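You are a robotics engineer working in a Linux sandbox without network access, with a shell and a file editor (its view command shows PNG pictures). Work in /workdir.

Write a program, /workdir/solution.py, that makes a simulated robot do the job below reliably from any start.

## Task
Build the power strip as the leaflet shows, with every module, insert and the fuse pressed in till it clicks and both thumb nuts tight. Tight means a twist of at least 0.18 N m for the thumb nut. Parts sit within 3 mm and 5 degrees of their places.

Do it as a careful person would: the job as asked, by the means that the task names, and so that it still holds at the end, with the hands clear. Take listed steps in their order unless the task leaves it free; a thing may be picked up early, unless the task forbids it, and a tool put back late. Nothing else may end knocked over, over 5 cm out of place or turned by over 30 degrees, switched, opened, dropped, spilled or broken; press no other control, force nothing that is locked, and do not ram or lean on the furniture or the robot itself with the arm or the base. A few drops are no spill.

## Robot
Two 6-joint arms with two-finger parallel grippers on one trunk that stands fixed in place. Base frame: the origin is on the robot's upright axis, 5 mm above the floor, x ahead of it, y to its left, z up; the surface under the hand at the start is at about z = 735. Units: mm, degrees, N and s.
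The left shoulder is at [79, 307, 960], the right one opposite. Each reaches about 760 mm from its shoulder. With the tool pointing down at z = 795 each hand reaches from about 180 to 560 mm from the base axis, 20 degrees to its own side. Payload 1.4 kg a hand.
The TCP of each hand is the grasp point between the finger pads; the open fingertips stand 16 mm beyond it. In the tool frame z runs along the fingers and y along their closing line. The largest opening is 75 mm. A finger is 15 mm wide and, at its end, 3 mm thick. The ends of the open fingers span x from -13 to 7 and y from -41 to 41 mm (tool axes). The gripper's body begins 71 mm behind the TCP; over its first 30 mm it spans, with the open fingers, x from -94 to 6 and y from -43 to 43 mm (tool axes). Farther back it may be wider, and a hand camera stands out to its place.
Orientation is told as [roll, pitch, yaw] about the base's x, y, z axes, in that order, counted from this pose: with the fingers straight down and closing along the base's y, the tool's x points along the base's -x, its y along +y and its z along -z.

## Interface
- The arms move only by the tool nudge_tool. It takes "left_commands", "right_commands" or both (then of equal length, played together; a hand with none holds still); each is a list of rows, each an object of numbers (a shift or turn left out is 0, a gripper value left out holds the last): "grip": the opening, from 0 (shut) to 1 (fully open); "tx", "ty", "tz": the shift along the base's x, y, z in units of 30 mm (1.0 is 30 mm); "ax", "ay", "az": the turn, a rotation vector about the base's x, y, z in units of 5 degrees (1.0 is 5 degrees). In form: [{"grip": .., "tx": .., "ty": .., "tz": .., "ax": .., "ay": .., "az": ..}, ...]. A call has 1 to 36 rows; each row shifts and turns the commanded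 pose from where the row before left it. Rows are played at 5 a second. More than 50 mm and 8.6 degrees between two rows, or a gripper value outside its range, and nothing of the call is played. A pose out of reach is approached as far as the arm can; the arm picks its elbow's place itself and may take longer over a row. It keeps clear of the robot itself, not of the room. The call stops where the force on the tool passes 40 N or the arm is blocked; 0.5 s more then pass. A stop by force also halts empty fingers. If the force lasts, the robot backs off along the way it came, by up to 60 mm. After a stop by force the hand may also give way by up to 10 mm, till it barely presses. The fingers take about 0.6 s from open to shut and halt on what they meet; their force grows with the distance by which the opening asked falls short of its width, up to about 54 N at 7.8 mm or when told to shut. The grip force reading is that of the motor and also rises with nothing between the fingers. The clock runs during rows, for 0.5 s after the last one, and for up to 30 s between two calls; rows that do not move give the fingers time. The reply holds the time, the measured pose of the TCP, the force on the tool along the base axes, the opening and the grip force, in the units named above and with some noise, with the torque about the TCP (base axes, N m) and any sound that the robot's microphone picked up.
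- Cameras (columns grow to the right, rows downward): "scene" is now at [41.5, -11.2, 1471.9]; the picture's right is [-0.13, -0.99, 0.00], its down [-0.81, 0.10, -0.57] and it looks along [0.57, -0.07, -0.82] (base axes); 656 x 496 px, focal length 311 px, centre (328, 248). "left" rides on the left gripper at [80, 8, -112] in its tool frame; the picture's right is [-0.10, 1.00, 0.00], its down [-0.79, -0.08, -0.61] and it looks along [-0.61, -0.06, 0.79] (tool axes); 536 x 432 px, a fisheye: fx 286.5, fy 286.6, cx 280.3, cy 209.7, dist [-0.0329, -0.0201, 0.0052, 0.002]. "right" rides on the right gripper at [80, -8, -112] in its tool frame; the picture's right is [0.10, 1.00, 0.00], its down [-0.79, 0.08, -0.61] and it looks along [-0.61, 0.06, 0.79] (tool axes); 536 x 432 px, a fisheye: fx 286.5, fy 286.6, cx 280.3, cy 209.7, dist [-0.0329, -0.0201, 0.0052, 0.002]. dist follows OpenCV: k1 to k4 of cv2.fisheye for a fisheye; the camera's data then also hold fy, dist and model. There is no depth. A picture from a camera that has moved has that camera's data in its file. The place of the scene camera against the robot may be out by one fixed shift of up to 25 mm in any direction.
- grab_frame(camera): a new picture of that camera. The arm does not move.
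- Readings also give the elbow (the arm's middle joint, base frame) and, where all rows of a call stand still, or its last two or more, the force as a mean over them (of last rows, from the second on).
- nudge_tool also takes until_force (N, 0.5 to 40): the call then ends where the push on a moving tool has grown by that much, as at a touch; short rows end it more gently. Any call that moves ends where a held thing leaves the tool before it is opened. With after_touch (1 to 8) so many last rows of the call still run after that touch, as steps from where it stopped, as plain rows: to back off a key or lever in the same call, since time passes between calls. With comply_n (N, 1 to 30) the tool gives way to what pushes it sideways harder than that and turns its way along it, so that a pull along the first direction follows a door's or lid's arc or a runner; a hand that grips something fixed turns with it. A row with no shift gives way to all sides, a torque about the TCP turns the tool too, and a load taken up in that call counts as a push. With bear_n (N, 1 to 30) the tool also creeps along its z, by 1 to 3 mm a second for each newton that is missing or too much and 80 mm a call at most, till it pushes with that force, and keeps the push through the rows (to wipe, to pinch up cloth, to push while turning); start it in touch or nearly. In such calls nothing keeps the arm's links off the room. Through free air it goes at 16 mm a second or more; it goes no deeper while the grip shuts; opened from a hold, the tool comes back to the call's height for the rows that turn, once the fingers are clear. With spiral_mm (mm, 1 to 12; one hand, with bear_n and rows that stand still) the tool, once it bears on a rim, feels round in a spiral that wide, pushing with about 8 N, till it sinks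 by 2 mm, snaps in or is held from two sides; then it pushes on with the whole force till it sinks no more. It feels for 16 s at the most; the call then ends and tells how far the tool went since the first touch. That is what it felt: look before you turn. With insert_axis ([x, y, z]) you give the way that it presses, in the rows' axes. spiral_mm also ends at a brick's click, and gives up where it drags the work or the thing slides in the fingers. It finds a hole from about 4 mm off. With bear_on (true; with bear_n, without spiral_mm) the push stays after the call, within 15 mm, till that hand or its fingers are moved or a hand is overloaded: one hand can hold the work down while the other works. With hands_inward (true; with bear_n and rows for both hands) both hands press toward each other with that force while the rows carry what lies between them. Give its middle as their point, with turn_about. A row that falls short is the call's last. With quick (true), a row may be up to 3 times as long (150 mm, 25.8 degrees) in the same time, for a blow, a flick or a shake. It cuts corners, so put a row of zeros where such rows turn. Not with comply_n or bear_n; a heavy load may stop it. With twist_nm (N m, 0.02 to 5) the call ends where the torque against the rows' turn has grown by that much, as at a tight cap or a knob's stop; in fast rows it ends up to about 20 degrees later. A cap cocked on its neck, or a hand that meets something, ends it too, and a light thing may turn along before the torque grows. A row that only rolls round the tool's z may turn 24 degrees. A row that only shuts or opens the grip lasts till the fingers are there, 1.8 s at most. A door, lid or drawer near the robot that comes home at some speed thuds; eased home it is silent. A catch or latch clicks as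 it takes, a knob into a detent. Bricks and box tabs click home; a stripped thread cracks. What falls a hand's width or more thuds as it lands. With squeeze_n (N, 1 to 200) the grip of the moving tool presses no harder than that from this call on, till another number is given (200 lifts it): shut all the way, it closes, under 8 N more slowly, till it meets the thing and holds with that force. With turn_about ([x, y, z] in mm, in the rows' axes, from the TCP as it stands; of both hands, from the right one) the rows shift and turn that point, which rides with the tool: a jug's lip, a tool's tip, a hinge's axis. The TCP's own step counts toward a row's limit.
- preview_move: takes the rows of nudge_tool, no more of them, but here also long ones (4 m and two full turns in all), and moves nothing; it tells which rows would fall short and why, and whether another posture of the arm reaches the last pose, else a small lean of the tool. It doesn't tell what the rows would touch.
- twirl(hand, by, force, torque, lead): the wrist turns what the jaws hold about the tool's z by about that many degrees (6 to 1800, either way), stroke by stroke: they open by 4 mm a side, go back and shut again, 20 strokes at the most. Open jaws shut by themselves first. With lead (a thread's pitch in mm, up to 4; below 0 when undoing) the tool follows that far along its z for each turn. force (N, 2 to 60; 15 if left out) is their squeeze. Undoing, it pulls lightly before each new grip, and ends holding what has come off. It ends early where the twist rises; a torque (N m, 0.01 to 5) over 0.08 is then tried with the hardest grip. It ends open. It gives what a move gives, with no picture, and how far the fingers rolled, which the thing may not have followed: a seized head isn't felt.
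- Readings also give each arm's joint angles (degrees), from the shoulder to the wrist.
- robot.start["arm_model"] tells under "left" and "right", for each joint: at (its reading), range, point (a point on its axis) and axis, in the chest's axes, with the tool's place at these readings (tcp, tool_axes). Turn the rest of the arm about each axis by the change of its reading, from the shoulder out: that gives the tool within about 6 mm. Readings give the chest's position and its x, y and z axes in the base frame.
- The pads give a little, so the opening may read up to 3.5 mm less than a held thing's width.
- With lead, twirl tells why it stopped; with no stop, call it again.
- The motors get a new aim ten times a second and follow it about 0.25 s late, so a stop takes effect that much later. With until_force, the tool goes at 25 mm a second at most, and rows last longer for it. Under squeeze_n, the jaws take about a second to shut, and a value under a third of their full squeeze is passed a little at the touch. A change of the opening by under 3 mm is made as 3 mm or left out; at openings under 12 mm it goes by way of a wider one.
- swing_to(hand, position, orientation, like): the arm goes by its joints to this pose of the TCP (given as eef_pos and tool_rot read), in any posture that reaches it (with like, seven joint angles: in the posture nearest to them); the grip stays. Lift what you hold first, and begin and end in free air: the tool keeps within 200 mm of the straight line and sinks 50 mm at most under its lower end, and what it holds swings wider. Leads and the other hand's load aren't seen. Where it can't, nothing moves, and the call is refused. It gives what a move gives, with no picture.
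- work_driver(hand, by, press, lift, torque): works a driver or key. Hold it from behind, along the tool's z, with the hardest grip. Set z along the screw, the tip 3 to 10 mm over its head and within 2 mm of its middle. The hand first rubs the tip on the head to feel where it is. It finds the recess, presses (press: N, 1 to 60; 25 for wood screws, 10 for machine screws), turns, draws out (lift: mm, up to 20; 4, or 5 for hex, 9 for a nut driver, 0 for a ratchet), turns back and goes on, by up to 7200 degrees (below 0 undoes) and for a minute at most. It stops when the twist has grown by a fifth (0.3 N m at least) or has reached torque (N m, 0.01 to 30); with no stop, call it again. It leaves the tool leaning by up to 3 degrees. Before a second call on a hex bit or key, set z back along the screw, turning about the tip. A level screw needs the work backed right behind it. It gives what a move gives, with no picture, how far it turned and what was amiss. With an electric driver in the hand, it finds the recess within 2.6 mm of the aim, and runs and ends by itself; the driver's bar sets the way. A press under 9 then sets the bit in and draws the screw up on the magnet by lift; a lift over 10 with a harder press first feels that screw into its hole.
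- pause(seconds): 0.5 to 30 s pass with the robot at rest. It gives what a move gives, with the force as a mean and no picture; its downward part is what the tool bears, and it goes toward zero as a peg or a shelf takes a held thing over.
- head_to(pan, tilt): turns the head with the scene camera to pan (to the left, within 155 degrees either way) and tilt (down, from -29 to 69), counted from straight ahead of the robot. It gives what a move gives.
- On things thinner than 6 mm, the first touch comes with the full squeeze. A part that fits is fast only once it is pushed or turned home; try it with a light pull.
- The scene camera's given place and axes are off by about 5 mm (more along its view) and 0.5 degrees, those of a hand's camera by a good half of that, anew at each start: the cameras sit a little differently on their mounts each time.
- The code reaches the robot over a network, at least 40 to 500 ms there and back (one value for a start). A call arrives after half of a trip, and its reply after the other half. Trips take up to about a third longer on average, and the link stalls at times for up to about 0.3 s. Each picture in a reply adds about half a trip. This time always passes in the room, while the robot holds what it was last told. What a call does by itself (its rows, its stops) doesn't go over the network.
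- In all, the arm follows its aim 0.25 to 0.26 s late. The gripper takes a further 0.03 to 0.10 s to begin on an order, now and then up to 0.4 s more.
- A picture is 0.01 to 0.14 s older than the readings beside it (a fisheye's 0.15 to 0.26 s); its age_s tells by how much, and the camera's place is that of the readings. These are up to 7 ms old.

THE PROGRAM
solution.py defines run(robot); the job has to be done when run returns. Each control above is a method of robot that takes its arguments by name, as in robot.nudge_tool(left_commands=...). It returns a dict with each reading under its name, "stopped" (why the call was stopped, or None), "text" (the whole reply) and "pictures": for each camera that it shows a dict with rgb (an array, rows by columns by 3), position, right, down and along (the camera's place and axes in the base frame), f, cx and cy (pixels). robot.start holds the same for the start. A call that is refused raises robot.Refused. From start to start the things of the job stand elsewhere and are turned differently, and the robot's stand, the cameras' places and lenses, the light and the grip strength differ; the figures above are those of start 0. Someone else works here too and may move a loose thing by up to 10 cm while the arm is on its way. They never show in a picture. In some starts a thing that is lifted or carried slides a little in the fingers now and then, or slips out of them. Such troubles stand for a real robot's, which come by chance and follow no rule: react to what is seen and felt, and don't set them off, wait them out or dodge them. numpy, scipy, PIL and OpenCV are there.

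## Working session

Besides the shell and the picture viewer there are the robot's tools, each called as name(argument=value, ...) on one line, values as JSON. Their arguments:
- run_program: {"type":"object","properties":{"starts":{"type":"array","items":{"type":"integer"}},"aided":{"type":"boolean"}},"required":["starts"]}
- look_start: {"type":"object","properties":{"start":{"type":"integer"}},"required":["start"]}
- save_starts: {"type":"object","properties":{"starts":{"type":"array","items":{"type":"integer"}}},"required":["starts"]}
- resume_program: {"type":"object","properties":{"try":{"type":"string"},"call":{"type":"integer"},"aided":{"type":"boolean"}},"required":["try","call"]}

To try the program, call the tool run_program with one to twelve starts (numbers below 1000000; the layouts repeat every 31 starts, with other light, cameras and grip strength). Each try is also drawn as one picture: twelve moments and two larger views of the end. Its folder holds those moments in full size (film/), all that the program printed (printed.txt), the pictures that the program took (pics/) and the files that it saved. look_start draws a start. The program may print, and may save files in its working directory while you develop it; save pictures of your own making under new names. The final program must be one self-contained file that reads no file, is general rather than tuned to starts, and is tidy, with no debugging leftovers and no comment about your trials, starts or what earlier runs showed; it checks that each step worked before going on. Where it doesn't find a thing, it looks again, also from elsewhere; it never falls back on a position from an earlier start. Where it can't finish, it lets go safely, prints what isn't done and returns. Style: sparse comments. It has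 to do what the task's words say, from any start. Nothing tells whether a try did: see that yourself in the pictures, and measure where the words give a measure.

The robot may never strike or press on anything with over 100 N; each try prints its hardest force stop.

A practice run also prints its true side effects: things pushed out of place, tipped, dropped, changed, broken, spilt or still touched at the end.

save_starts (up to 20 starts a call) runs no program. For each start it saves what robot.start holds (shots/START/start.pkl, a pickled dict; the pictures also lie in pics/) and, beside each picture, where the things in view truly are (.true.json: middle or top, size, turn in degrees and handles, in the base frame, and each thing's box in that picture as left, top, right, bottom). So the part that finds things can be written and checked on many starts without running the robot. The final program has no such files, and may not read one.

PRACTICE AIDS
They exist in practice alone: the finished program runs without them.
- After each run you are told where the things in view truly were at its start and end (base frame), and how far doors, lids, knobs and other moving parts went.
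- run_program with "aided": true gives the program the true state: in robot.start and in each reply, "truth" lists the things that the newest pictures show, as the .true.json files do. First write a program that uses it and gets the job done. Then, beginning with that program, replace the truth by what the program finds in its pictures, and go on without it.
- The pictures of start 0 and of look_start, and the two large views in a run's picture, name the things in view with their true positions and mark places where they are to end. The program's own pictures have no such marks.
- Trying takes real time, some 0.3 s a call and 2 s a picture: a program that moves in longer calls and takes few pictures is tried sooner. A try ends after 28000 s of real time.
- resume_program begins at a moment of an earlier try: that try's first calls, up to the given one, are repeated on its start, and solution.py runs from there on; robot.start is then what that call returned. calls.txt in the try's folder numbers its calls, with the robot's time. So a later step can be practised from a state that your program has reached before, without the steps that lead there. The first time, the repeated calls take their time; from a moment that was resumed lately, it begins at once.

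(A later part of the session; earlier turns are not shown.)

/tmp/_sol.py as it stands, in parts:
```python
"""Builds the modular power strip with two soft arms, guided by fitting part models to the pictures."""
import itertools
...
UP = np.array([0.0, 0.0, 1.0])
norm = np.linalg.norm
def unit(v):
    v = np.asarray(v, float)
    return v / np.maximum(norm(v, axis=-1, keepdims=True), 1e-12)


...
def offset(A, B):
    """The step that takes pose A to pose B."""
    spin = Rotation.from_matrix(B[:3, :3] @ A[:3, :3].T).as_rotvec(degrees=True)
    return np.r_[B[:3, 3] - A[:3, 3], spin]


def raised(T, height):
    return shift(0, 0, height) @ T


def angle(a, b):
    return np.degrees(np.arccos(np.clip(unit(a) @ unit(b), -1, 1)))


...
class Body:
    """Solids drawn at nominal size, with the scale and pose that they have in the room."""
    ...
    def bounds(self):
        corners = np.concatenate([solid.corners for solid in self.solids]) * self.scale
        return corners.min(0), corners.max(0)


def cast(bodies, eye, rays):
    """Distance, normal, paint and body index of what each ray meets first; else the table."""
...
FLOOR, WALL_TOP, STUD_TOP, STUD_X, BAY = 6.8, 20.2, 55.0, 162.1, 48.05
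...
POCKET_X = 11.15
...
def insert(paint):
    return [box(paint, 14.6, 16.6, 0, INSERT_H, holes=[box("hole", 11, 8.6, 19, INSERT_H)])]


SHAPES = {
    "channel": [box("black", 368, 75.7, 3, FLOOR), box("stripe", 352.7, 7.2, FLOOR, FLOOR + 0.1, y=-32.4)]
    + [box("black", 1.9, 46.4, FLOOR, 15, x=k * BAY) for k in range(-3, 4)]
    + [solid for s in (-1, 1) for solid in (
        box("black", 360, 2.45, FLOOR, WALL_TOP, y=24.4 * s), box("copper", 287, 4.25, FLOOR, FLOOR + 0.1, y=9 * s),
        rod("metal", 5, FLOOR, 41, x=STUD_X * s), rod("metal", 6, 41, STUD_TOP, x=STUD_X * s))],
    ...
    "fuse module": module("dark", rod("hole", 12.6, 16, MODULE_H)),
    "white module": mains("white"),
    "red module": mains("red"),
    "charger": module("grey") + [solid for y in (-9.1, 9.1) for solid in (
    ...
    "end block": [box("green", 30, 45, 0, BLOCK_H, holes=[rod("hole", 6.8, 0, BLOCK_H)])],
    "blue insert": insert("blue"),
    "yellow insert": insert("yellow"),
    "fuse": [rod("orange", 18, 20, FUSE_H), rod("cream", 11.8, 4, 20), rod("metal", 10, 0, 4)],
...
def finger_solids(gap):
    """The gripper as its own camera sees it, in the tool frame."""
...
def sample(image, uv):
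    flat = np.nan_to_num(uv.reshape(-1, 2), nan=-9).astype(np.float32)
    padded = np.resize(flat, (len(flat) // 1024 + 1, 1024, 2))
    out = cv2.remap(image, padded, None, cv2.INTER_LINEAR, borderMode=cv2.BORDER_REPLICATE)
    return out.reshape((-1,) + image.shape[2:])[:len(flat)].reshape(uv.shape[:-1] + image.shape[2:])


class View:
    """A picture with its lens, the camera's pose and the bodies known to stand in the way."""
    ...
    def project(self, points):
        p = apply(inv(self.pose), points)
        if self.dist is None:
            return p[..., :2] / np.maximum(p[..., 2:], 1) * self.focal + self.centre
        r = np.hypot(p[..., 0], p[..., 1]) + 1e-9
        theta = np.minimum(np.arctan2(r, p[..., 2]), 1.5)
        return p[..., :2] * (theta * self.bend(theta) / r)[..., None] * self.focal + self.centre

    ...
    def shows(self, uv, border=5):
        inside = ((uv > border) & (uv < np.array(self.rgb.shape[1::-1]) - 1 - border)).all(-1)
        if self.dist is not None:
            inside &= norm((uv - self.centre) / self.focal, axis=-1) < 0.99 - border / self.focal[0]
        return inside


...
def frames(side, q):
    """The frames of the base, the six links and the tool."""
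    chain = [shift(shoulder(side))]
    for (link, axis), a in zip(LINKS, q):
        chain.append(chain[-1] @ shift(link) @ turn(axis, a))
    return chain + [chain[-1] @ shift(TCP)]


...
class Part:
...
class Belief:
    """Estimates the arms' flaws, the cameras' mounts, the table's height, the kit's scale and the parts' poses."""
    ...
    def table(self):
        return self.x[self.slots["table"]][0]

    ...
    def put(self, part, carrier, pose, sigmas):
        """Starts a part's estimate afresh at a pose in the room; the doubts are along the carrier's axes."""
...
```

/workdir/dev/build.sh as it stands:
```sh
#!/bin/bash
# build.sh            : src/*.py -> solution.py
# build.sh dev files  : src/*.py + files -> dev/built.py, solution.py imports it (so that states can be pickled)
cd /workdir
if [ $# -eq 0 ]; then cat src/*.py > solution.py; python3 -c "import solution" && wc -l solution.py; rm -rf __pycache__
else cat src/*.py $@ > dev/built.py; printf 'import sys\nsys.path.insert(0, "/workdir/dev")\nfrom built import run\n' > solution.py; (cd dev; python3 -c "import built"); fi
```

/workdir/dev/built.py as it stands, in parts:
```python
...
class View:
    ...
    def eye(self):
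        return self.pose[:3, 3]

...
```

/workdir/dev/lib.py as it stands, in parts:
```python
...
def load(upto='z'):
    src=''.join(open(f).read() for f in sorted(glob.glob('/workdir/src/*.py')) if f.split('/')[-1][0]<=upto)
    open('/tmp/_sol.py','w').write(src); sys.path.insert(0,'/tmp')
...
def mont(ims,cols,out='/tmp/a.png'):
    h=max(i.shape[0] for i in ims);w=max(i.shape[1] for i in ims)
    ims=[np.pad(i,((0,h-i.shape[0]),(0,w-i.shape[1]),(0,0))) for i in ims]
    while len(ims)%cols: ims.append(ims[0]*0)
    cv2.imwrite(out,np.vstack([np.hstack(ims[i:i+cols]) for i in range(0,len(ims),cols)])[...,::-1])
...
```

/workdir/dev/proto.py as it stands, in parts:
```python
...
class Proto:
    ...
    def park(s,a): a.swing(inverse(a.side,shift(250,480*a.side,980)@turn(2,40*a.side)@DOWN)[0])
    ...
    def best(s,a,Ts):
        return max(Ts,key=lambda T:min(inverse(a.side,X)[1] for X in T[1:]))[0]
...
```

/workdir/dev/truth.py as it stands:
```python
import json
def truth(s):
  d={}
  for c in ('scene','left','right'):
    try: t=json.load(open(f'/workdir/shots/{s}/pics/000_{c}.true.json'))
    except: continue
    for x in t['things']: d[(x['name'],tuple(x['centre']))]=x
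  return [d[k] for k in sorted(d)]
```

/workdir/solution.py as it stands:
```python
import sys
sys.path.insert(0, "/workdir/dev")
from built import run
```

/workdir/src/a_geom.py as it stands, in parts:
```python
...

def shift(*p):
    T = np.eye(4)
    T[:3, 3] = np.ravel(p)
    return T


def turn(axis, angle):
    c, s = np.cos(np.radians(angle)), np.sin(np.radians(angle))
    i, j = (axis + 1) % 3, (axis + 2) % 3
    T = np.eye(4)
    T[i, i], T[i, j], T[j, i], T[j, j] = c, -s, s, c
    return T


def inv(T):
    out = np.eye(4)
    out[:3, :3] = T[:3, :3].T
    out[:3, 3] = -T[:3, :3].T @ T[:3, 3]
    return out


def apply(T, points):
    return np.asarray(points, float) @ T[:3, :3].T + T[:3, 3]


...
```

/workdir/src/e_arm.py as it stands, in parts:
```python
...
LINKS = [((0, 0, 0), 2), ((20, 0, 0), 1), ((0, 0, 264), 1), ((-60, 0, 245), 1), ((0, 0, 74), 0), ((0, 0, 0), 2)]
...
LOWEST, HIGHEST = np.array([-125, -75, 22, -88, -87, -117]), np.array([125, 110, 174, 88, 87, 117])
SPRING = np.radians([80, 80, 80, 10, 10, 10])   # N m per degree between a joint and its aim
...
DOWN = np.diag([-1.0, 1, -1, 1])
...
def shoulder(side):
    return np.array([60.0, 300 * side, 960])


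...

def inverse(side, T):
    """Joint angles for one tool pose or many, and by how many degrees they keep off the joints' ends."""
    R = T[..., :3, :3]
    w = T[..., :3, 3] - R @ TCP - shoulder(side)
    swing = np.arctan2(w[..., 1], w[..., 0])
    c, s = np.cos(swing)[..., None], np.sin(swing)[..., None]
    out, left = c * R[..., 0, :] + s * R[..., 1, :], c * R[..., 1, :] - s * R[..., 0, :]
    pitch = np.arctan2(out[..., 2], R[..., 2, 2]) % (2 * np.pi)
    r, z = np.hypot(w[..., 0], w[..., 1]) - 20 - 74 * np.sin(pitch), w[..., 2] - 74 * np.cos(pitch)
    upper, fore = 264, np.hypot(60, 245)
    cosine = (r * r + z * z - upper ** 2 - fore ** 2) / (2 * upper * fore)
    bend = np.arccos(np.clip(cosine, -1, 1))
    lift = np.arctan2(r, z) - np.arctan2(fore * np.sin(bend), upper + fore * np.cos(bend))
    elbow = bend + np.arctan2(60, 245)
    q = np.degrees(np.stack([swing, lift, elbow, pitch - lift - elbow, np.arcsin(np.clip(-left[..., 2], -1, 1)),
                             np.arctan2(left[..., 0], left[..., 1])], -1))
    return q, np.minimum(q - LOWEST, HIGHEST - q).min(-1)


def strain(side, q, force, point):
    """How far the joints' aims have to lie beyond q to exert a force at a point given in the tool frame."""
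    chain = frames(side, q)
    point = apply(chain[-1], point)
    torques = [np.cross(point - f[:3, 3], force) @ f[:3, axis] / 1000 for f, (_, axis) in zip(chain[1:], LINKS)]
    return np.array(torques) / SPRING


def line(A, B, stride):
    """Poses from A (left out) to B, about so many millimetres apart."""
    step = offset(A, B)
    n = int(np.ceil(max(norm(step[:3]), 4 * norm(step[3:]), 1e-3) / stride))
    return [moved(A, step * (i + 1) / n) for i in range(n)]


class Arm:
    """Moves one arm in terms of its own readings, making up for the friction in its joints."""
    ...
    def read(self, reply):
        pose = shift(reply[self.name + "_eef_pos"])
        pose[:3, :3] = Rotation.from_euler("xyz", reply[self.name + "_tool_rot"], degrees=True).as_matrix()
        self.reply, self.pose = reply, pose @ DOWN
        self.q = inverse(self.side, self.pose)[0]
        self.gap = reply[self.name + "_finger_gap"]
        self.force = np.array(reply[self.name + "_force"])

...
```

```bash
cd /workdir && cat > /tmp/t2.py <<'EOF'
import sys; sys.path.insert(0,'/workdir/dev')
from lib import *
L=pickle.load(open('/workdir/runs/013_start2/log.pkl','rb'))
E=np.array([offset(frames(-1,g)[-1],frames(-1,q)[-1]) for tag,g,aim,q in L]).reshape(9,6,6); Q=np.array([q-g for tag,g,aim,q in L]).reshape(9,6,6)
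for k in range(9): print(L[k*6][1].round(),Q[k,:5].mean(0),Q[k,:5].std(0),E[k,:5].mean(0),E[k,:5,:3].std(0))
D=E-E[:,:5].mean(1,keepdims=True); print(D.std(0)[:,:3])
EOF
python3 /tmp/t2.py
```

```text
[-12.  48.  71.  72. -11.  45.] [-0.03  0.09  0.34 -0.21 -0.02 -0.03] [0.07 0.07 0.09 0.08 0.03 0.05] [-1.03  0.05 -1.82  0.06  0.2  -0.  ] [0.6  0.6  0.59]
[12. 49. 68. 82. -3.  5.] [-0.13  0.17 -0.07 -0.23 -0.17  0.04] [0.1  0.13 0.17 0.38 0.06 0.03] [ 0.94 -0.04 -1.24  0.17 -0.1  -0.22] [1.11 0.46 0.59]
[ 17.  25.  99.  54. -19. -81.] [-0.04  0.36 -0.23  0.23  0.15  0.05] [0.1  0.07 0.11 0.06 0.04 0.05] [ 0.   -0.75 -1.26 -0.25  0.31 -0.09] [0.45 0.67 0.21]
[ 26.  24. 104.  48.  10.  64.] [-0.29 -0.1   0.52 -0.35 -0.3  -0.13] [0.07 0.12 0.09 0.14 0.11 0.1 ] [-0.97 -1.5  -1.48  0.22  0.21 -0.14] [0.91 0.46 0.74]
[26. 26. 97. 50. -0. -1.] [-0.27  0.15  0.16  0.01 -0.37 -0.16] [0.05 0.11 0.09 0.12 0.08 0.07] [-0.78 -1.18 -1.52  0.17  0.44 -0.05] [0.26 0.49 0.56]
[  6.  13. 116.  48.   3.  37.] [-0.3  -0.25  0.57 -0.29 -0.36 -0.23] [0.04 0.1  0.14 0.13 0.01 0.08] [-1.83 -0.82 -0.93  0.34  0.09 -0.04] [0.54 0.18 0.41]
[ 19.  45.  79.  79. -10.  22.] [-0.07 -0.29  0.74 -0.38 -0.11  0.06] [0.02 0.08 0.13 0.07 0.02 0.11] [-1.66 -0.66 -0.65  0.05  0.1  -0.17] [0.69 0.31 0.41]
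[  5.  17. 115.  44.  -1. -16.] [-0.26 -0.21  0.28  0.14 -0.31 -0.16] [0.08 0.12 0.08 0.1  0.06 0.06] [-1.87 -0.67  0.09  0.28  0.22 -0.07] [0.62 0.36 0.43]
[ -2.  28. 103.  49.  15. -92.] [-0.07  0.09 -0.16  0.4  -0.    0.08] [0.09 0.04 0.07 0.13 0.03 0.11] [-0.97 -0.45  0.06  0.01  0.31 -0.15] [0.72 0.53 0.39]
[[0.36 0.51 0.52]
 [0.56 0.3  0.42]
 [0.83 0.35 0.54]
 [0.62 0.48 0.41]
 [0.7  0.62 0.5 ]
 [1.55 0.9  0.8 ]]
```

```bash
cd /workdir && python3 - <<'EOF'
p='/workdir/src/a_geom.py'; s=open(p).read()
a=s.index('def shift('); b=s.index('def inv(')
s=s[:a]+'''def shift(*p):
    p = np.asarray(p[0] if len(p) == 1 else p, float)
    T = np.zeros(p.shape[:-1] + (4, 4)) + np.eye(4)
    T[..., :3, 3] = p
    return T


def turn(axis, angle):
    c, s = np.cos(np.radians(angle)), np.sin(np.radians(angle))
    i, j = (axis + 1) % 3, (axis + 2) % 3
    T = np.zeros(np.shape(angle) + (4, 4)) + np.eye(4)
    T[..., i, i], T[..., i, j], T[..., j, i], T[..., j, j] = c, -s, s, c
    return T


'''+s[b:]
open(p,'w').write(s)
p='/workdir/src/e_arm.py'; s=open(p).read()
a=s.index('    point = apply(chain[-1], point)'); b=s.index('def line(')
s=s[:a]+'''    point = chain[-1][..., :3, :] @ np.r_[point, 1]
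    torques = [(np.cross(point - frame[..., :3, 3], force) * frame[..., :3, axis]).sum(-1) / 1000
               for frame, (_, axis) in zip(chain[1:], LINKS)]
    return np.stack(torques, -1) / SPRING


'''+s[b:]
open(p,'w').write(s)
EOF
cat > dev/e3.py <<'EOF'
def run(robot):
    s=Proto(robot); a,b=s.arms['right'],s.arms['left']; B=s.B; s.park(b)
    def pv(T):
        A=frames(-1,a.aim)[-1]; rows=[]
        for X in (shift(100,0,0)@T,T):
            rows.append(dict(zip(("tx", "ty", "tz", "ax", "ay", "az"), map(float, offset(A,X) / [30, 30, 30, 5, 5, 5])))); A=X
        return robot.preview_move(right_commands=rows)
    print(pv(shift(300,-300,760)@DOWN)); print(pv(shift(170,-100,760)@DOWN))
    for y in(-50,-300,-550):
      for yaw,tilt,z in((0,0,750),(0,0,800),(0,0,850),(0,-30,750),(0,30,750),(90,0,750),(-90,0,750),(90,0,850)):
        lo,hi=110,300
        for i in range(5):
            x=(lo+hi)/2; T=shift(x,y,z)@turn(2,yaw)@turn(1,tilt)@DOWN; r=pv(T)
            if 'short' in r['text'] or 'meet' in r['text']: lo=x; why=r['text']
            else: hi=x
        print(y,yaw,tilt,z,round(hi),inverse(-1,T)[0].round(),why[:130].replace('\n',' '))
EOF
dev/build.sh dev/proto.py dev/e3.py
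```

```text
(no output)
```

run_program(starts=[2], aided=true)

```text
start 2: the program ran to its end; ended at 14 s after 123 calls; force stops 0; side effects: none; picture: runs/014_start2/film.png
truly, at the start (base frame, mm): module channel middle [435.0, -65.0, 763.0], turned -92.0 degrees; end block middle [237.0, -70.0, 750.0], turned -121.0 degrees; end block middle [520.0, -215.0, 750.0], turned 8.0 degrees; strip cover middle [334.0, -71.0, 745.0], turned -92.0 degrees; fuse module middle [379.0, -460.0, 753.0], turned 89.0 degrees; mains module middle [416.0, 206.0, 753.0], turned 113.0 degrees; mains module middle [381.0, -365.0, 753.0], turned -127.0 degrees; mains module middle [574.0, -387.0, 753.0], turned -44.0 degrees; charger module middle [498.0, 366.0, 753.0], turned 141.0 degrees; data module middle [389.0, 335.0, 753.0], turned -58.0 degrees; data insert middle [520.0, 107.0, 741.0], turned -79.0 degrees; data insert middle [601.0, 238.0, 741.0], turned 22.0 degrees; fuse carrier middle [239.0, -279.0, 742.0], turned 123.0 degrees; thumb nut middle [513.0, -74.0, 741.0], turned 145.0 degrees; thumb nut middle [250.0, -221.0, 741.0], turned -104.0 degrees; fuse block middle [287.0, -398.0, 744.0], turned -93.0 degrees
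truly, at the end (base frame, mm): module channel middle [435.0, -65.0, 763.0], turned -92.0 degrees; end block middle [237.0, -70.0, 750.0], turned -121.0 degrees; end block middle [520.0, -215.0, 750.0], turned 8.0 degrees; strip cover middle [334.0, -71.0, 745.0], turned -92.0 degrees; fuse module middle [379.0, -460.0, 753.0], turned 89.0 degrees; mains module middle [416.0, 206.0, 753.0], turned 113.0 degrees; mains module middle [381.0, -365.0, 753.0], turned -127.0 degrees; mains module middle [574.0, -387.0, 753.0], turned -44.0 degrees; charger module middle [498.0, 366.0, 753.0], turned 141.0 degrees; data module middle [389.0, 335.0, 753.0], turned -58.0 degrees; data insert middle [520.0, 107.0, 741.0], turned -79.0 degrees; data insert middle [601.0, 238.0, 741.0], turned 22.0 degrees; fuse carrier middle [239.0, -279.0, 742.0], turned 123.0 degrees; thumb nut middle [513.0, -74.0, 741.0], turned 145.0 degrees; thumb nut middle [250.0, -221.0, 741.0], turned -104.0 degrees; fuse block middle [287.0, -398.0, 744.0], turned -93.0 degrees
.] right hand would fall short: row 2 (row 2: the arm would meet the robot's body; short by 5.0 mm and 0.0 degrees; no clear posture 
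-300 0 -30 750 300 [  0.  11. 164. -25.  -0.   0.] right hand would fall short: row 2 (row 2: the arm would meet the robot's body; short by 20.0 mm and 0.0 degrees; no clear posture
-300 0 30 750 146 [  0.  34. 144.  32.  -0.   0.] right hand would fall short: row 2 (row 2: the arm would meet the robot's body; short by 6.0 mm and 0.0 degrees; no clear posture 
-300 90 0 750 229 [ 15.  10. 160.  11.  -0. -75.] right hand would fall short: row 2 (row 2: the arm would meet the robot's body; short by 5.0 mm and 0.0 degrees; no clear posture 
-300 -90 0 750 229 [-15.  10. 160.  11.  -0.  75.] right hand would fall short: row 2 (row 2: the arm would meet the robot's body; short by 5.0 mm and 0.0 degrees; no clear posture 
-300 90 0 850 211 [ 16. -19. 151.  48.  -0. -74.] right hand would fall short: row 2 (row 2: the arm would meet the robot's body; short by 4.0 mm and 0.0 degrees; no clear posture 
-550 0 0 750 116 [-68.  24. 136.  20.  -0. -68.] right hand would fall short: row 2 (row 2: the arm would meet the robot's body; short by 4.0 mm and 0.0 degrees; no clear posture 
-550 0 0 800 116 [-68.  15. 133.  32.  -0. -68.] right hand would fall short: row 2 (row 2: the arm would meet the robot's body; short by 4.0 mm and 0.0 degrees; no clear posture 
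-550 0 0 850 116 [-68.   7. 128.  45.  -0. -68.] right hand would fall short: row 2 (row 2: the arm would meet the robot's body; short by 4.0 mm and 0.0 degrees; no clear posture 
-550 0 -30 750 116 [-88.  22. 141.  16. -30. -87.] right hand would fall short: row 2 (row 2: the arm would meet the robot's body; short by 4.0 mm and 0.0 degrees; no clear posture 
-550 0 30 750 116 [-55.  42. 120.  37.  24. -51.] right hand would fall short: row 2 (row 2: the arm would meet the robot's body; short by 4.0 mm and 0.0 degrees; no clear posture 
-550 90 0 750 300 [ -41.   31.  125.   25.   -0. -131.] right hand would fall short: row 1, 2 (row 1: joint 6 at its end (1 is at the shoulder); short by 11.0 mm and 3.0 degrees; no clea
-550 -90 0 750 116 [-79.  29. 128.  23.  -0.  11.] right hand would fall short: row 1, 2 (row 1: joint 6 at its end (1 is at the shoulder); short by 11.0 mm and 3.0 degrees; no clea
-550 90 0 850 300 [ -41.   16.  117.   47.   -0. -131.] right hand would fall short: row 1, 2 (row 1: joint 6 at its end (1 is at the shoulder); short by 10.0 mm and 3.0 degrees; no clea
```

```bash
cd /workdir && head -2 runs/014_start2/printed.txt | cut -c1-700; tail -n +3 runs/014_start2/printed.txt | head -15| cut -c1-200
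```

```text
{'stopped': None, 'text': 'every row is in reach', 'every row is in reach': '', 'truth': [{'name': 'module channel', 'centre': [435.0, -65.0, 763.0], 'size': [397.0, 82.0, 59.0], 'yaw': -92.0, 'tilt': 0, 'foot_top_z': [733.0, 793.0]}, {'name': 'end block', 'centre': [237.0, -70.0, 750.0], 'size': [32.0, 49.0, 32.0], 'yaw': -121.0, 'tilt': 0, 'foot_top_z': [733.0, 766.0]}, {'name': 'end block', 'centre': [520.0, -215.0, 750.0], 'size': [32.0, 49.0, 32.0], 'yaw': 8.0, 'tilt': 0, 'foot_top_z': [733.0, 766.0]}, {'name': 'strip cover', 'centre': [334.0, -71.0, 745.0], 'size': [389.0, 56.0, 22.0], 'yaw': -92.0, 'tilt': 0, 'foot_top_z': [733.0, 756.0]}, {'name': 'fuse module', 'centre': [379.0, -46
{'stopped': None, 'text': 'every row is in reach', 'every row is in reach': '', 'truth': [{'name': 'module channel', 'centre': [435.0, -65.0, 763.0], 'size': [397.0, 82.0, 59.0], 'yaw': -92.0, 'tilt': 0, 'foot_top_z': [733.0, 793.0]}, {'name': 'end block', 'centre': [237.0, -70.0, 750.0], 'size': [32.0, 49.0, 32.0], 'yaw': -121.0, 'tilt': 0, 'foot_top_z': [733.0, 766.0]}, {'name': 'end block', 'centre': [520.0, -215.0, 750.0], 'size': [32.0, 49.0, 32.0], 'yaw': 8.0, 'tilt': 0, 'foot_top_z': [733.0, 766.0]}, {'name': 'strip cover', 'centre': [334.0, -71.0, 745.0], 'size': [389.0, 56.0, 22.0], 'yaw': -92.0, 'tilt': 0, 'foot_top_z': [733.0, 756.0]}, {'name': 'fuse module', 'centre': [379.0, -46
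-50 0 0 750 252 [ 47.  35. 117.  29.  -0.  47.] right hand would fall short: row 2 (row 2: the arm would meet the robot's body; short by 9.0 mm and 0.0 degrees; no clear posture 
-50 0 0 800 169 [ 59.  19. 128.  34.  -0.  59.] right hand would fall short: row 2 (row 2: the arm would meet the robot's body; short by 8.0 mm and 0.0 degrees; no clear posture 
-50 0 0 850 169 [ 59.  12. 123.  46.  -0.  59.] right hand would fall short: row 2 (row 2: the arm would meet the robot's body; short by 8.0 mm and 0.0 degrees; no clear posture 
-50 0 -30 750 300 [ 53.  28. 131.   2.  24.  49.] right hand would fall short: row 2 (row 2: the arm would meet the robot's body; short by 20.0 mm and 0.0 degrees; no clear posture
-50 0 30 750 146 [ 51.  44. 115.  41. -23.  47.] right hand would fall short: row 2 (row 2: the arm would meet the robot's body; short by 6.0 mm and 0.0 degrees; no clear posture 
-50 90 0 750 229 [ 61.  34. 118.  28.  -0. -29.] right hand would fall short: row 2 (row 2: the arm would meet the robot's body; short by 5.0 mm and 0.0 degrees; no clear posture 
-50 -90 0 750 300 [ 41.  31. 125.  25.  -0. 131.] right hand would fall short: row 1, 2 (row 1: joint 6 at its end (1 is at the shoulder); short by 8.0 mm and 3.0 degrees; no clear
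-50 90 0 850 211 [ 63.  19. 112.  48.  -0. -27.] right hand would fall short: row 2 (row 2: the arm would meet the robot's body; short by 4.0 mm and 0.0 degrees; no clear posture 
-300 0 0 750 252 [  0.  19. 145.  16.  -0.   0.] right hand would fall short: row 2 (row 2: the arm would meet the robot's body; short by 9.0 mm and 0.0 degrees; no clear posture 
-300 0 0 800 217 [  0.   0. 150.  30.  -0.   0.] right hand would fall short: row 2 (row 2: the arm would meet the robot's body; short by 5.0 mm and 0.0 degrees; no clear posture 
-300 0 0 850 229 [  0.  -6. 141.  45.  -0.   0.] right hand would fall short: row 2 (row 2: the arm would meet the robot's body; short by 5.0 mm and 0.0 degrees; no clear posture 
-300 0 -30 750 300 [  0.  11. 164. -25.  -0.   0.] right hand would fall short: row 2 (row 2: the arm would meet the robot's body; short by 20.0 mm and 0.0 degrees; no clear posture
-300 0 30 750 146 [  0.  34. 144.  32.  -0.   0.] right hand would fall short: row 2 (row 2: the arm would meet the robot's body; short by 6.0 mm and 0.0 degrees; no clear posture 
-300 90 0 750 229 [ 15.  10. 160.  11.  -0. -75.] right hand would fall short: row 2 (row 2: the arm would meet the robot's body; short by 5.0 mm and 0.0 degrees; no clear posture 
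-300 -90 0 750 229 [-15.  10. 160.  11.  -0.  75.] right hand would fall short: row 2 (row 2: the arm would meet the robot's body; short by 5.0 mm and 0.0 degrees; no clear posture 
```

```bash
cd /workdir
cat > src/h_plan.py <<'EOF'
# ---------------------------------------------------------------- planning of grasps and regrasps

HOVER = 45.0        # height from which a hand looks and comes straight down
SPARE = 16.0        # by how much the open fingers are wider than what they take
BITE = 4.5          # how far the fingertips reach past the point that they hold
MOST_FORCE = 32.0
GRIP_HEIGHT = {"end block": 22, "blue insert": 21, "yellow insert": 21, "fuse": 26.5, "nut": 9.5, "cover": 10}
ROUND = ("fuse", "nut")


def extent(kind):
    return np.ptp(Body(SHAPES[kind], np.eye(4)).bounds(), axis=0)


def twins(kind):
    """The turns that leave a part as it is."""
    return turn(2, np.arange(0, 360, 15 if kind in ROUND else 360 if kind in ("data module", "channel") else 180))


def rests(kind, scale):
    """The ways in which a part can lie with its middle over the origin: upright, on its sides, upside down."""
    sides = [turn(1, 81)] if kind == "fuse" else [turn(1, 90)] if kind == "nut" else [*turn(1, [90, -90]), *turn(0, [90, -90])]
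    corners = np.concatenate([solid.corners for solid in SHAPES[kind]]) * scale
    poses = [tilt @ shift(0, 0, -extent(kind)[2] * scale / 2) for tilt in (np.eye(4), *sides, turn(1, 180))]
    return [raised(pose, -apply(pose, corners)[:, 2].min()) for pose in poses]


def grasps(kind, scale):
    """Tool poses in the part's frame, with the width between the fingers and a cost for holding it badly."""
    size, height = extent(kind) * scale, GRIP_HEIGHT.get(kind, 26) * scale
    axes = [(np.eye(4), size[1], 0), (turn(2, 90), size[0], 0.5), (turn(0, 90), size[2], 2)]
    holds = [((0, 0, height), (0, 0, 16 - BITE), 0), ((0, 0, height), (3, 0, 16 - BITE), 0.5)]
    if kind == "cover":
        holds = [((x, 0, height), holds[0][1], abs(x) / 25) for x in (0, -25, 25, -50, 50, -75, 75)]
    elif size[1] > 30:
        holds.append(((0, 0, height - 4), (0, 0, 22), 2))
    found = [(shift(spot) @ frame @ turn(2, flip) @ turn(1, tilt) @ DOWN @ shift(-np.array(pad)), width, cost + extra)
             for frame, width, cost in axes[:1 if kind in (*ROUND, "cover") else 3] for spot, pad, extra in holds
             for flip in (0, 180) for tilt in range(-180, 180, 6)]
    return [np.array(column) for column in zip(*found)]


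def hand_points():
    """Points on the hand's skin for shut fingers; for each, which way it moves as they open."""
    points = []
    for z in (16, 13, 9, 5, 0, -5, -11, -18, -26, -34, -42, -50, -63):
        back, thick = np.interp(z, (-50, -33, 16), (-94, -54, -6)), np.interp(z, (-50, -9, 16), (30, 7, 2.5))
        for side in (-1, 1):
            points += [(x, side * (thick + SPARE / 2), z, side) for x in np.linspace(back, 7, 3 + int((7 - back) / 25))]
            points += [(x, side * y, z, side) for x in (back, 7) for y in (0, thick / 2 + SPARE / 4)]
    points += [(x, y, -63, 0) for x in (-94, -60, -26, 7) for y in (-40, -13, 13, 40)]
    points += [(x, y, z, 0) for x, z in ((86, -106), (99, -120), (86, -134), (45, -118)) for y in (-20, 20)]
    points += [(-44 + r * np.cos(a), r * np.sin(a), z, 0) for r, z in ((45, -90), (32, -125), (50, -166), (45, -210))
               for a in np.arange(8) * np.pi / 4]
    return np.array(points)


HAND = hand_points()


class Relief:
    """The heights of all that stands on the table, swollen by several margins."""
    CORNER, CELLS, CELL, MARGINS = np.array([-100, -900]), (550, 900), 2.0, (1, 4, 8, 14)

    def __init__(self, table, lumps):
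        """Each lump is a set of points whose hull reaches down to the table."""
        self.table, heights = table, np.full(self.CELLS, table - 99, np.float32)
        beam = np.array([(x, y, 890) for x in (-100, 146) for y in (-900, 900)])
        bases = [shoulder(side) + 60 * turn(2, np.arange(0, 360, 30))[:, :3, 0] + 90 * UP for side in (-1, 1)]
        for lump in sorted([beam, *bases, *lumps], key=lambda points: points[:, 2].max()):
            hull = cv2.convexHull(((lump[:, :2] - self.CORNER) / self.CELL * 16)[:, ::-1].astype(np.int32))
            cv2.fillConvexPoly(heights, hull, float(lump[:, 2].max()), shift=4)
        discs = [cv2.getStructuringElement(cv2.MORPH_ELLIPSE, (int(m / self.CELL) * 2 + 1,) * 2) for m in self.MARGINS]
        self.maps = np.stack([cv2.dilate(heights, disc) + m for disc, m in zip(discs, self.MARGINS)], -1)
        self.room = cv2.distanceTransform((heights < table).astype(np.uint8), cv2.DIST_L2, 5) * self.CELL

    def cell(self, points):
        index = np.clip(np.round((points[..., :2] - self.CORNER) / self.CELL).astype(int), 0, np.array(self.CELLS) - 1)
        return index[..., 0], index[..., 1]

    def crowding(self, tools, widths):
        """A cost for how near the hand comes to things at each tool pose; infinite where it would touch."""
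        points = HAND[:, :3] @ tools[:, :3, :3].transpose(0, 2, 1) + tools[:, None, :3, 3]
        points += (np.reshape(widths, (-1, 1)) / 2 * HAND[:, 3])[..., None] * tools[:, None, :3, 1]
        broken, tip = (points[..., 2:] < self.maps[self.cell(points)]).sum(-1), HAND[:, 2] > -30
        over = points[..., 2] - self.table
        cost = np.array([0, 0.05, 0.3, 1.2, np.inf])[broken[:, tip].max(1)]
        cost += np.array([0, 0.7, 3, np.inf, np.inf])[broken[:, ~tip].max(1)]
        return cost + pinch(over[:, tip].min(1), 1.2, 3) / 3 + pinch(over[:, ~tip].min(1), 5, 15)


def pinch(room, least, ample):
    """A cost that grows as some room shrinks from ample to the least that will do."""
    return np.where(room < least, np.inf, 3 * np.clip((ample - room) / (ample - least), 0, 1) ** 2)


@dataclass
class Move:
    arm: Arm
    grasp: np.ndarray    # the tool's pose in the part's frame
    width: float
    target: np.ndarray   # where the part goes
    final: bool
    cost: float


class Planner:
    def __init__(self, belief, arms, relief):
        self.belief, self.arms, self.relief = belief, arms, relief

    def readings(self, arm, tools):
        """Roughly the joint readings for many true tool poses."""
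        flaws = self.belief.x[self.belief.slots[arm]["links"]].reshape(7, 6)
        zeros = [flaw[3 + axis] for flaw, (_, axis) in zip(flaws[1:], LINKS)]
        return inverse(arm.side, shift(-flaws[0, :3]) @ tools)[0] - zeros, np.array(zeros)

    def effort(self, arm, tools, widths, force=0.0):
        """A cost for working at each tool pose, coming from above and pressing down; infinite where it can't be."""
        (q, zeros), above = self.readings(arm, tools), self.readings(arm, raised(tools, HOVER))[0]
        lean = np.degrees(np.arccos(np.clip(-tools[:, 2, 2], -1, 1)))
        cost = (lean / 45) ** 2 + (q[:, 4] / 70) ** 2 + (q[:, 5] / 200) ** 2 + pinch(q[:, 2], 0, 70)
        cost += pinch(room_of(q), 2.5, 12) + pinch(np.minimum(room_of(q + zeros), room_of(above)), -1, 4) / 3
        if force:
            cost += pinch(room_of(q + strain(arm.side, q.T, -force * UP, 12 * UP)), -1, 4)
        for batch in np.array_split(np.flatnonzero(cost < np.inf), 1 + len(cost) // 2000):
            cost[batch] += self.relief.crowding(tools[batch], np.broadcast_to(widths, len(cost))[batch])
        return cost

    def chart(self, poses, holds, widths, force=0.0):
        """The effort for each pose of a part, each arm and each grasp."""
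        costs = np.full((len(poses), len(self.arms), len(holds)), np.inf, np.float32)
        ups = np.array(poses)[:, 2, :3]
        i, j = np.nonzero((np.abs(ups @ holds[:, :3, 1].T) < 0.12) & (ups @ holds[:, :3, 2].T < -0.42))
        for k, arm in enumerate(self.arms):
            costs[i, k, j] = self.effort(arm, np.array(poses)[i] @ holds[j], widths[j], force)
        return costs

    def first_move(self, part, goal, force, spots, banned=()):
        """The first of the moves that best take a part to its goal, by way of free spots if need be."""
        kind, scale, pose = part.kind, self.belief.scale, self.belief.pose(part)
        holds, widths, flaws = grasps(kind, scale)
        spins = twins(kind) if kind in ROUND else np.eye(4)[None]
        picks, targets = self.chart(pose @ spins, holds, widths), goal @ twins(kind)
        for arm, tool in banned:
            alike = np.einsum("ijab,ab->ij", (pose @ spins[:, None] @ holds)[..., :3, :3], tool[:3, :3]) > 2.985
            picks[:, self.arms.index(arm)][alike] += 8
        places = self.chart(targets, holds, widths, force)
        to_go = np.zeros(len(targets))
        toll = flaws + 5
        if (picks.min(0) + places.min(0) + toll).min() > 11:
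            lying = rests(kind, scale)
            lean = angle(pose[2, :3], UP)
            ways = [rest for rest in lying if lean > 135 or min(angle(rest[2, :3], up) for up in (UP, pose[2, :3])) < 20]
            yaws = turn(2, np.arange(0, 360, 15))
            stages = np.array([shift(*spot, self.belief.table) @ yaws @ rest for rest in ways for spot in spots]).reshape(-1, 4, 4)
            staged = self.chart(stages, holds, widths)
            risk = pinch(self.relief.room[self.relief.cell(stages[:, :3, 3])], 0, 70) + (kind == "fuse") * stages[:, 2, 2] * 4
            targets, places = np.r_[targets, stages], np.r_[places, staged]
            to_go = np.r_[to_go, np.full(len(stages), np.inf)]
            for _ in range(4):
                left = (staged + toll + (places + to_go[:, None, None]).min(0)).min((1, 2)).reshape(-1, len(yaws))
                free = (kind in ROUND) & (np.abs(stages[::len(yaws), 2, 2:3]) > 0.9)
                to_go[len(to_go) - len(stages):] = np.where(free, left.min(1, keepdims=True), left).ravel() + risk
        onward = places + to_go[:, None, None]
        total = picks + toll + onward.min(0)
        spin, arm, hold = np.unravel_index(total.argmin(), total.shape)
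        target = onward[:, arm, hold].argmin()
        if total.min() < np.inf:
            return Move(self.arms[arm], spins[spin] @ holds[hold], widths[hold], targets[target] @ inv(spins[spin]),
                        to_go[target] == 0, total.min())


EOF
python3 - <<'EOF'
p='/workdir/src/e_arm.py'; s=open(p).read()
s=s.replace("    return q, np.minimum(q - LOWEST, HIGHEST - q).min(-1)\n","    return q, room_of(q)\n")
s=s.replace('def inverse(side, T):\n    """Joint angles for one tool pose or many, and by how many degrees they keep off the joints\' ends."""','''def room_of(q):
    """By how many degrees joint angles keep off the joints' ends."""
    return np.minimum(q - LOWEST, HIGHEST - q).min(-1)


def inverse(side, T):
    """Joint angles for one tool pose or many, and their room."""''')
open(p,'w').write(s)
EOF
cat > dev/pl1.py <<'EOF'
import sys; sys.path.insert(0,'/workdir/dev')
from lib import *
from truth import truth
KIND={'module channel':'channel','strip cover':'cover','charger module':'charger','thumb nut':'nut','fuse carrier':'fuse'}
HOME=[('fuse module',-2.5*BAY,FLOOR,1),('white module',-1.5*BAY,FLOOR,1),('red module',-.5*BAY,FLOOR,1),('white module',.5*BAY,FLOOR,1),('charger',1.5*BAY,FLOOR,1),('data module',2.5*BAY,FLOOR,1),
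('end block',-STUD_X,FLOOR,0),('end block',STUD_X,FLOOR,0),('fuse',-2.5*BAY,FLOOR+16+7,.3),('blue insert',2.5*BAY-POCKET_X,FLOOR+16+7,.3),('yellow insert',2.5*BAY+POCKET_X,FLOOR+16+7,.3),('cover',0,WALL_TOP,0),('nut',-STUD_X,41,0),('nut',STUD_X,41,0)]
for s in map(int,sys.argv[1:]):
    st=pickle.load(open(f'/workdir/shots/{s}/start.pkl','rb'))
    class R: start=st
    arms=[Arm(R,h) for h in('left','right')]; B=Belief(st,arms); Tr=truth(s); v=View(st['pictures']['scene'])
    c=[t for t in Tr if t['name']=='module channel'][0]; B.x[0]=c['foot_top_z'][0]; B.x[1]=S=c['size'][0]/368; rng=np.random.default_rng(s); n=0;m=0
    for t in Tr:
        k=KIND.get(t['name'],t['name'])
        if k=='mains module': k=['white module','red module','white module'][n%3]; n+=1
        if k=='data insert': k=['blue insert','yellow insert'][m%2]; m+=1
        if k not in SHAPES: continue
        T=shift(*t['centre'][:2],B.table)@turn(2,t['yaw'])@(rests(k,S)[int(t['tilt']>45)] if k!='channel' else np.eye(4))
        p=Part(k,None); B.put(p,None,T,[1]*6)
        if k=='channel': ch=p
    C=B.pose(ch); cy=C[1,3]; leaf=[np.array([(C[0,3]+180+z*.33+dx,cy+y,B.table+z+20) for dx in(0,100) for y in(-195,195)]) for z in range(0,280,20)]
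    done=[]; out=[]; t0=time.time()
    for k,x,z,F in HOME:
        goal=C@shift(x*S,0,z*S); best=None
        for p in B.parts:
            if p.kind!=k or p in done: continue
            rel=Relief(B.table,leaf+[apply(B.pose(o),sol.corners*S) for o in B.parts if o is not p for sol in SHAPES[o.kind]])
            G=np.array([(x,y) for x in range(230,620,10) for y in range(-450,450,10)],float); room=rel.room[rel.cell(G)]; spots=[]
            for _ in range(12):
                sc=np.minimum(room,60)*3+np.minimum(np.min([norm(G-q,axis=1) for q in spots],0),150) if spots else np.minimum(room,60)*3-.2*norm(G-[350,0],axis=1)
                spots.append(G[(sc-.1*norm(G-[380,0],axis=1)).argmax()])
            mv=Planner(B,arms,rel).first_move(p,goal,F*28,spots)
            if best is None or (mv and (best[0] is None or mv.cost<best[0].cost)): best=mv,p
        if best is None: out.append('-'); continue
        mv,p=best; r=min(norm(B.pose(p)[:2,3]-shoulder(sd)[:2]) for sd in(-1,1))
        out.append(f'{k[:3]}:{mv.cost:.0f}{"" if mv.final else "*"}' if mv else f'{k}:NONE(r={r:.0f})'); done.append(p); B.put(p,ch,goal,[1]*6)
    print(s,' '.join(out),f'{time.time()-t0:.0f}s',flush=True)
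EOF
export OMP_NUM_THREADS=1; (python3 dev/pl1.py 0 1 2 4 5 6 7 8 9 10 > /tmp/o1 & sleep 1; python3 dev/pl1.py 11 12 13 14 15 16 17 18 19 20 >/tmp/o2; wait); cat /tmp/o1 /tmp/o2
```

```text
0 fus:6 whi:5 red:9 whi:6 cha:7 dat:7 end:6 end:16 fus:9 blu:17* yel:22* cov:7 nut:5 nut:6 6s
1 fus:6 whi:6 red:11* whi:11* cha:6 dat:6 end:7 end:9 fus:13* blue insert:NONE(r=415) yellow insert:NONE(r=587) cov:6 nut:5 nut:7 7s
2 fus:6 whi:6 red:6 whi:6 cha:7 dat:8 end:7 end:6 fus:13* blu:21* yel:23* cov:6 nut:6 nut:6 4s
4 fuse module:NONE(r=736) whi:6 red:12* whi:14* cha:8 dat:9 end:7 end block:NONE(r=390) fus:13* blue insert:NONE(r=321) yellow insert:NONE(r=574) cov:7 nut:5 nut:9 11s
5 fus:7 whi:6 red:6 whi:6 cha:7 dat:11* end:9 end:6 fus:13* blue insert:NONE(r=320) yellow insert:NONE(r=393) cov:7 nut:5 nut:6 6s
6 fus:6 whi:5 red:6 whi:6 cha:7 dat:13* end:6 end:7 fuse:NONE(r=580) blue insert:NONE(r=330) yellow insert:NONE(r=402) cov:7 nut:5 nut:6 5s
7 fus:6 whi:11 red:6 whi:11* cha:8 dat:11* end:13* end:12* fus:7 blue insert:NONE(r=599) yellow insert:NONE(r=668) cov:6 nut:7 nut:6 10s
8 fus:7 whi:6 red:6 whi:7 cha:8 dat:7 end:6 end:6 fus:13* blu:20* yel:17* cov:6 nut:6 nut:6 5s
9 fus:8 whi:5 red:6 whi:6 cha:11* dat:8 end:8 end:6 fus:13* blue insert:NONE(r=148) yellow insert:NONE(r=483) cov:6 nut:8 nut:6 6s
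10 fus:9 whi:8 red:7 whi:8 cha:8 dat:11* end:7 end:15* fus:13* blue insert:NONE(r=465) yellow insert:NONE(r=707) cov:7 nut:6 nut:6 7s
11 fus:6 whi:5 red:12* whi:13* cha:7 dat:7 end:6 end:7 fuse:NONE(r=598) blu:17* yel:25* cov:7 nut:5 nut:6 8s
12 fus:6 whi:6 red:6 whi:15 cha:11* dat:11* end:6 end:6 fus:13* blu:17* yel:26* cov:6 nut:6 nut:5 8s
13 fus:8 whi:5 red:7 whi:12* cha:6 dat:11* end:6 end:7 fus:10 blu:17* yel:23* cov:7 nut:5 nut:5 6s
14 fus:7 whi:6 red:9 whi:6 cha:7 dat:9 end:7 end:7 fus:7 blu:18* yel:23* cov:6 nut:5 nut:5 3s
15 fus:5 whi:7 red:7 whi:8 cha:6 dat:7 end:6 end:6 fuse:NONE(r=556) blu:17* yel:17* cov:7 nut:5 nut:5 5s
16 fus:8 whi:10 red:6 whi:6 charger:NONE(r=703) dat:6 end block:NONE(r=232) end:15* fus:13* blu:22* yel:24* cov:7 nut:6 nut:10 8s
17 fus:19* whi:6 red:10 whi:14* cha:6 dat:12* end:6 end:7 fus:13* blu:22* yel:24* cov:6 nut:5 nut:7 9s
18 fus:11* whi:9 red:5 whi:7 cha:6 dat:8 end:6 end:7 fus:14* blue insert:NONE(r=324) yellow insert:NONE(r=383) cov:6 nut:5 nut:5 6s
19 fus:5 whi:9 red:6 whi:7 cha:7 dat:7 end:6 end:6 fus:7 blu:17* yel:18* cov:7 nut:5 nut:8 5s
20 fus:5 whi:5 red:8 whi:13* cha:6 dat:6 end:7 end:14* fus:7 blue insert:NONE(r=395) yellow insert:NONE(r=435) cov:7 nut:5 nut:7 7s
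```

```bash
cd /workdir && cat > /tmp/t.py <<'EOF'
import sys; sys.path.insert(0,'/workdir/dev')
from lib import *
ims=[]
x,y=np.meshgrid(np.arange(950,130,-2.5),np.arange(750,-750,-2.5),indexing='ij')
for s in (1,3,4,7,9,10,13,16,20):
    st=pickle.load(open(f'/workdir/shots/{s}/start.pkl','rb')); v=View(st['pictures']['scene'])
    uv=v.project(np.stack([x,y,0*x+745],-1)); im=(sample(v.rgb,uv)*v.shows(uv,0)[...,None]).astype('uint8').copy(); cv2.putText(im,str(s),(3,14),0,.5,(255,255,0),1); ims.append(im)
mont(ims,3)
EOF
python3 /tmp/t.py
```

```text
(no output)
```

View /tmp/a.png

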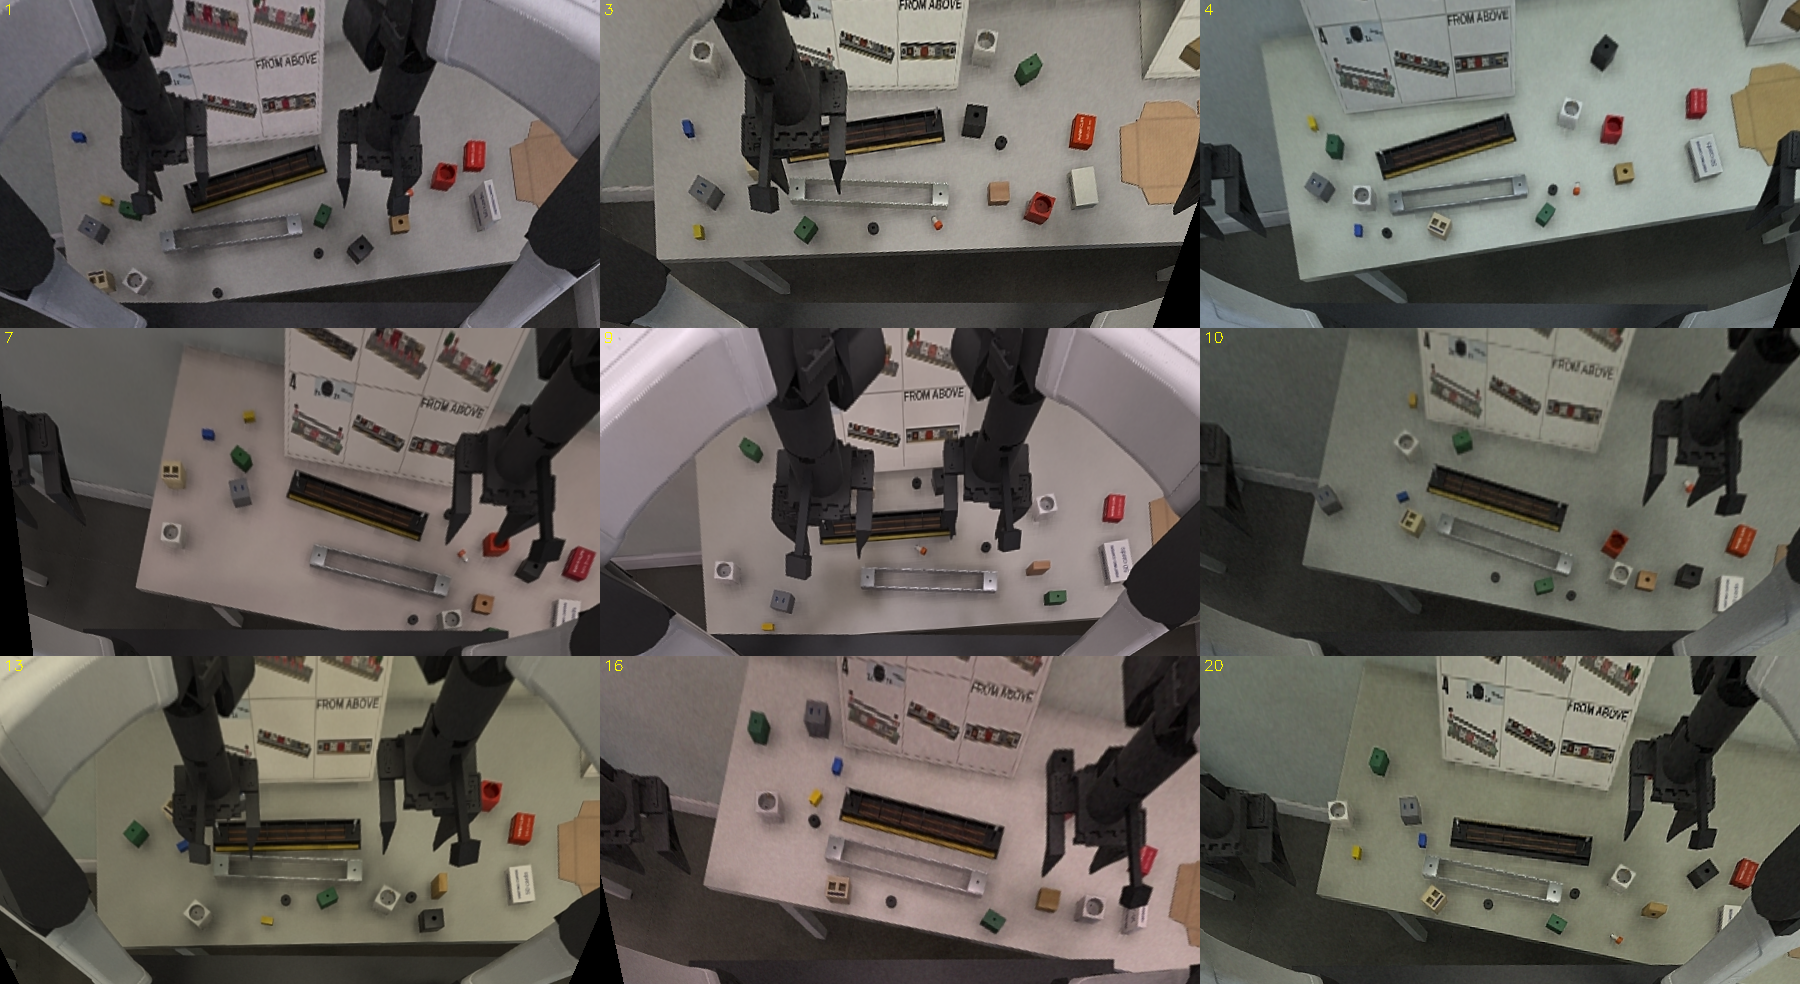

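```bash
cd /workdir && cat > /tmp/t.py <<'EOF'
import sys; sys.path.insert(0,'/workdir/dev')
from lib import *
from truth import truth
import json
for s in range(21):
    for t in truth(s):
        if 'leaf' in t['name']: print(s,{k:v for k,v in t.items() if k!='box'})
ims=[]
for s in(2,5,14):
    L,M=pickle.load(open(f'/workdir/runs/008_start{s}/log.pkl','rb')); seen={}
    for _,_,r,l in L:
        for t in r['truth']: seen[t['name']]=t
    for k,t in seen.items():
        if not any(w in k for w in('module','insert','nut','end b','fuse','cover')): print(s,t)
EOF
python3 /tmp/t.py
```

```text
2 {'name': 'power strip leaflet', 'centre': [659.0, -77.0, 866.0], 'size': [420.0, 193.0, 265.0], 'yaw': -93.0, 'tilt': 0, 'foot_top_z': [733.0, 999.0]}
5 {'name': 'visiting cards', 'centre': [252.0, -506.0, 754.0], 'size': [87.0, 53.0, 20.0], 'yaw': -7.0, 'tilt': 180, 'foot_top_z': [744.0, 764.0]}
5 {'name': 'power strip leaflet', 'centre': [732.0, -46.0, 877.0], 'size': [420.0, 193.0, 265.0], 'yaw': -102.0, 'tilt': 0, 'foot_top_z': [744.0, 1010.0]}
14 {'name': 'power strip leaflet', 'centre': [676.0, -49.0, 868.0], 'size': [420.0, 193.0, 265.0], 'yaw': -93.0, 'tilt': 0, 'foot_top_z': [735.0, 1001.0]}
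14 {'name': 'visiting cards', 'centre': [264.0, -574.0, 745.0], 'size': [99.0, 60.0, 20.0], 'yaw': 1.0, 'tilt': 0, 'foot_top_z': [735.0, 755.0]}
```

```bash
cd /workdir && cat > /tmp/t.py <<'EOF'
import sys; sys.path.insert(0,'/workdir/dev')
from lib import *
ims=[]
for s,(x,y,yaw) in{2:(659,-77,-93),5:(732,-46,-102),14:(676,-49,-93)}.items():
    D=pickle.load(open(f'/workdir/dev/cal{s}.pkl','rb')); F=shift(x,y,D[0]['TC'][2,3]-3)@turn(2,yaw)@shift(0,-96.5,0)@turn(0,70)
    a,b=np.meshgrid(np.arange(-230,230,.75),np.arange(300,-15,-.75)); P=apply(F,np.stack([a,b,0*a],-1)); S=[]
    for o in D:
        v=View(o['pic']); v.pose=o['Tt']@o['m']; uv=v.project(P); ok=v.shows(uv)&(uv[...,1]<290)
        if ok.mean()>.3:
            im=sample(v.rgb,uv); ok2=cast([Body(finger_solids(75),o['Tt'])],v.eye,unit(P[::4,::4]-v.eye).reshape(-1,3))[3].reshape(P[::4,::4].shape[:2])<0
            ok&=cv2.resize(ok2.astype('uint8'),ok.shape[::-1])>0; im[~ok]=np.nan; S.append(im)
    im=np.nan_to_num(np.nanmedian(S,0)*1.5).clip(0,255).astype('uint8').copy()
    for X in range(-200,201,50):
        for Y in range(0,300,50): cv2.circle(im,(int((X+230)/.75),int((300-Y)/.75)),1,(255,0,0),-1)
    ims.append(im)
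mont(ims,3)
EOF
python3 /tmp/t.py 2>/dev/null
```

```text
(no output)
```

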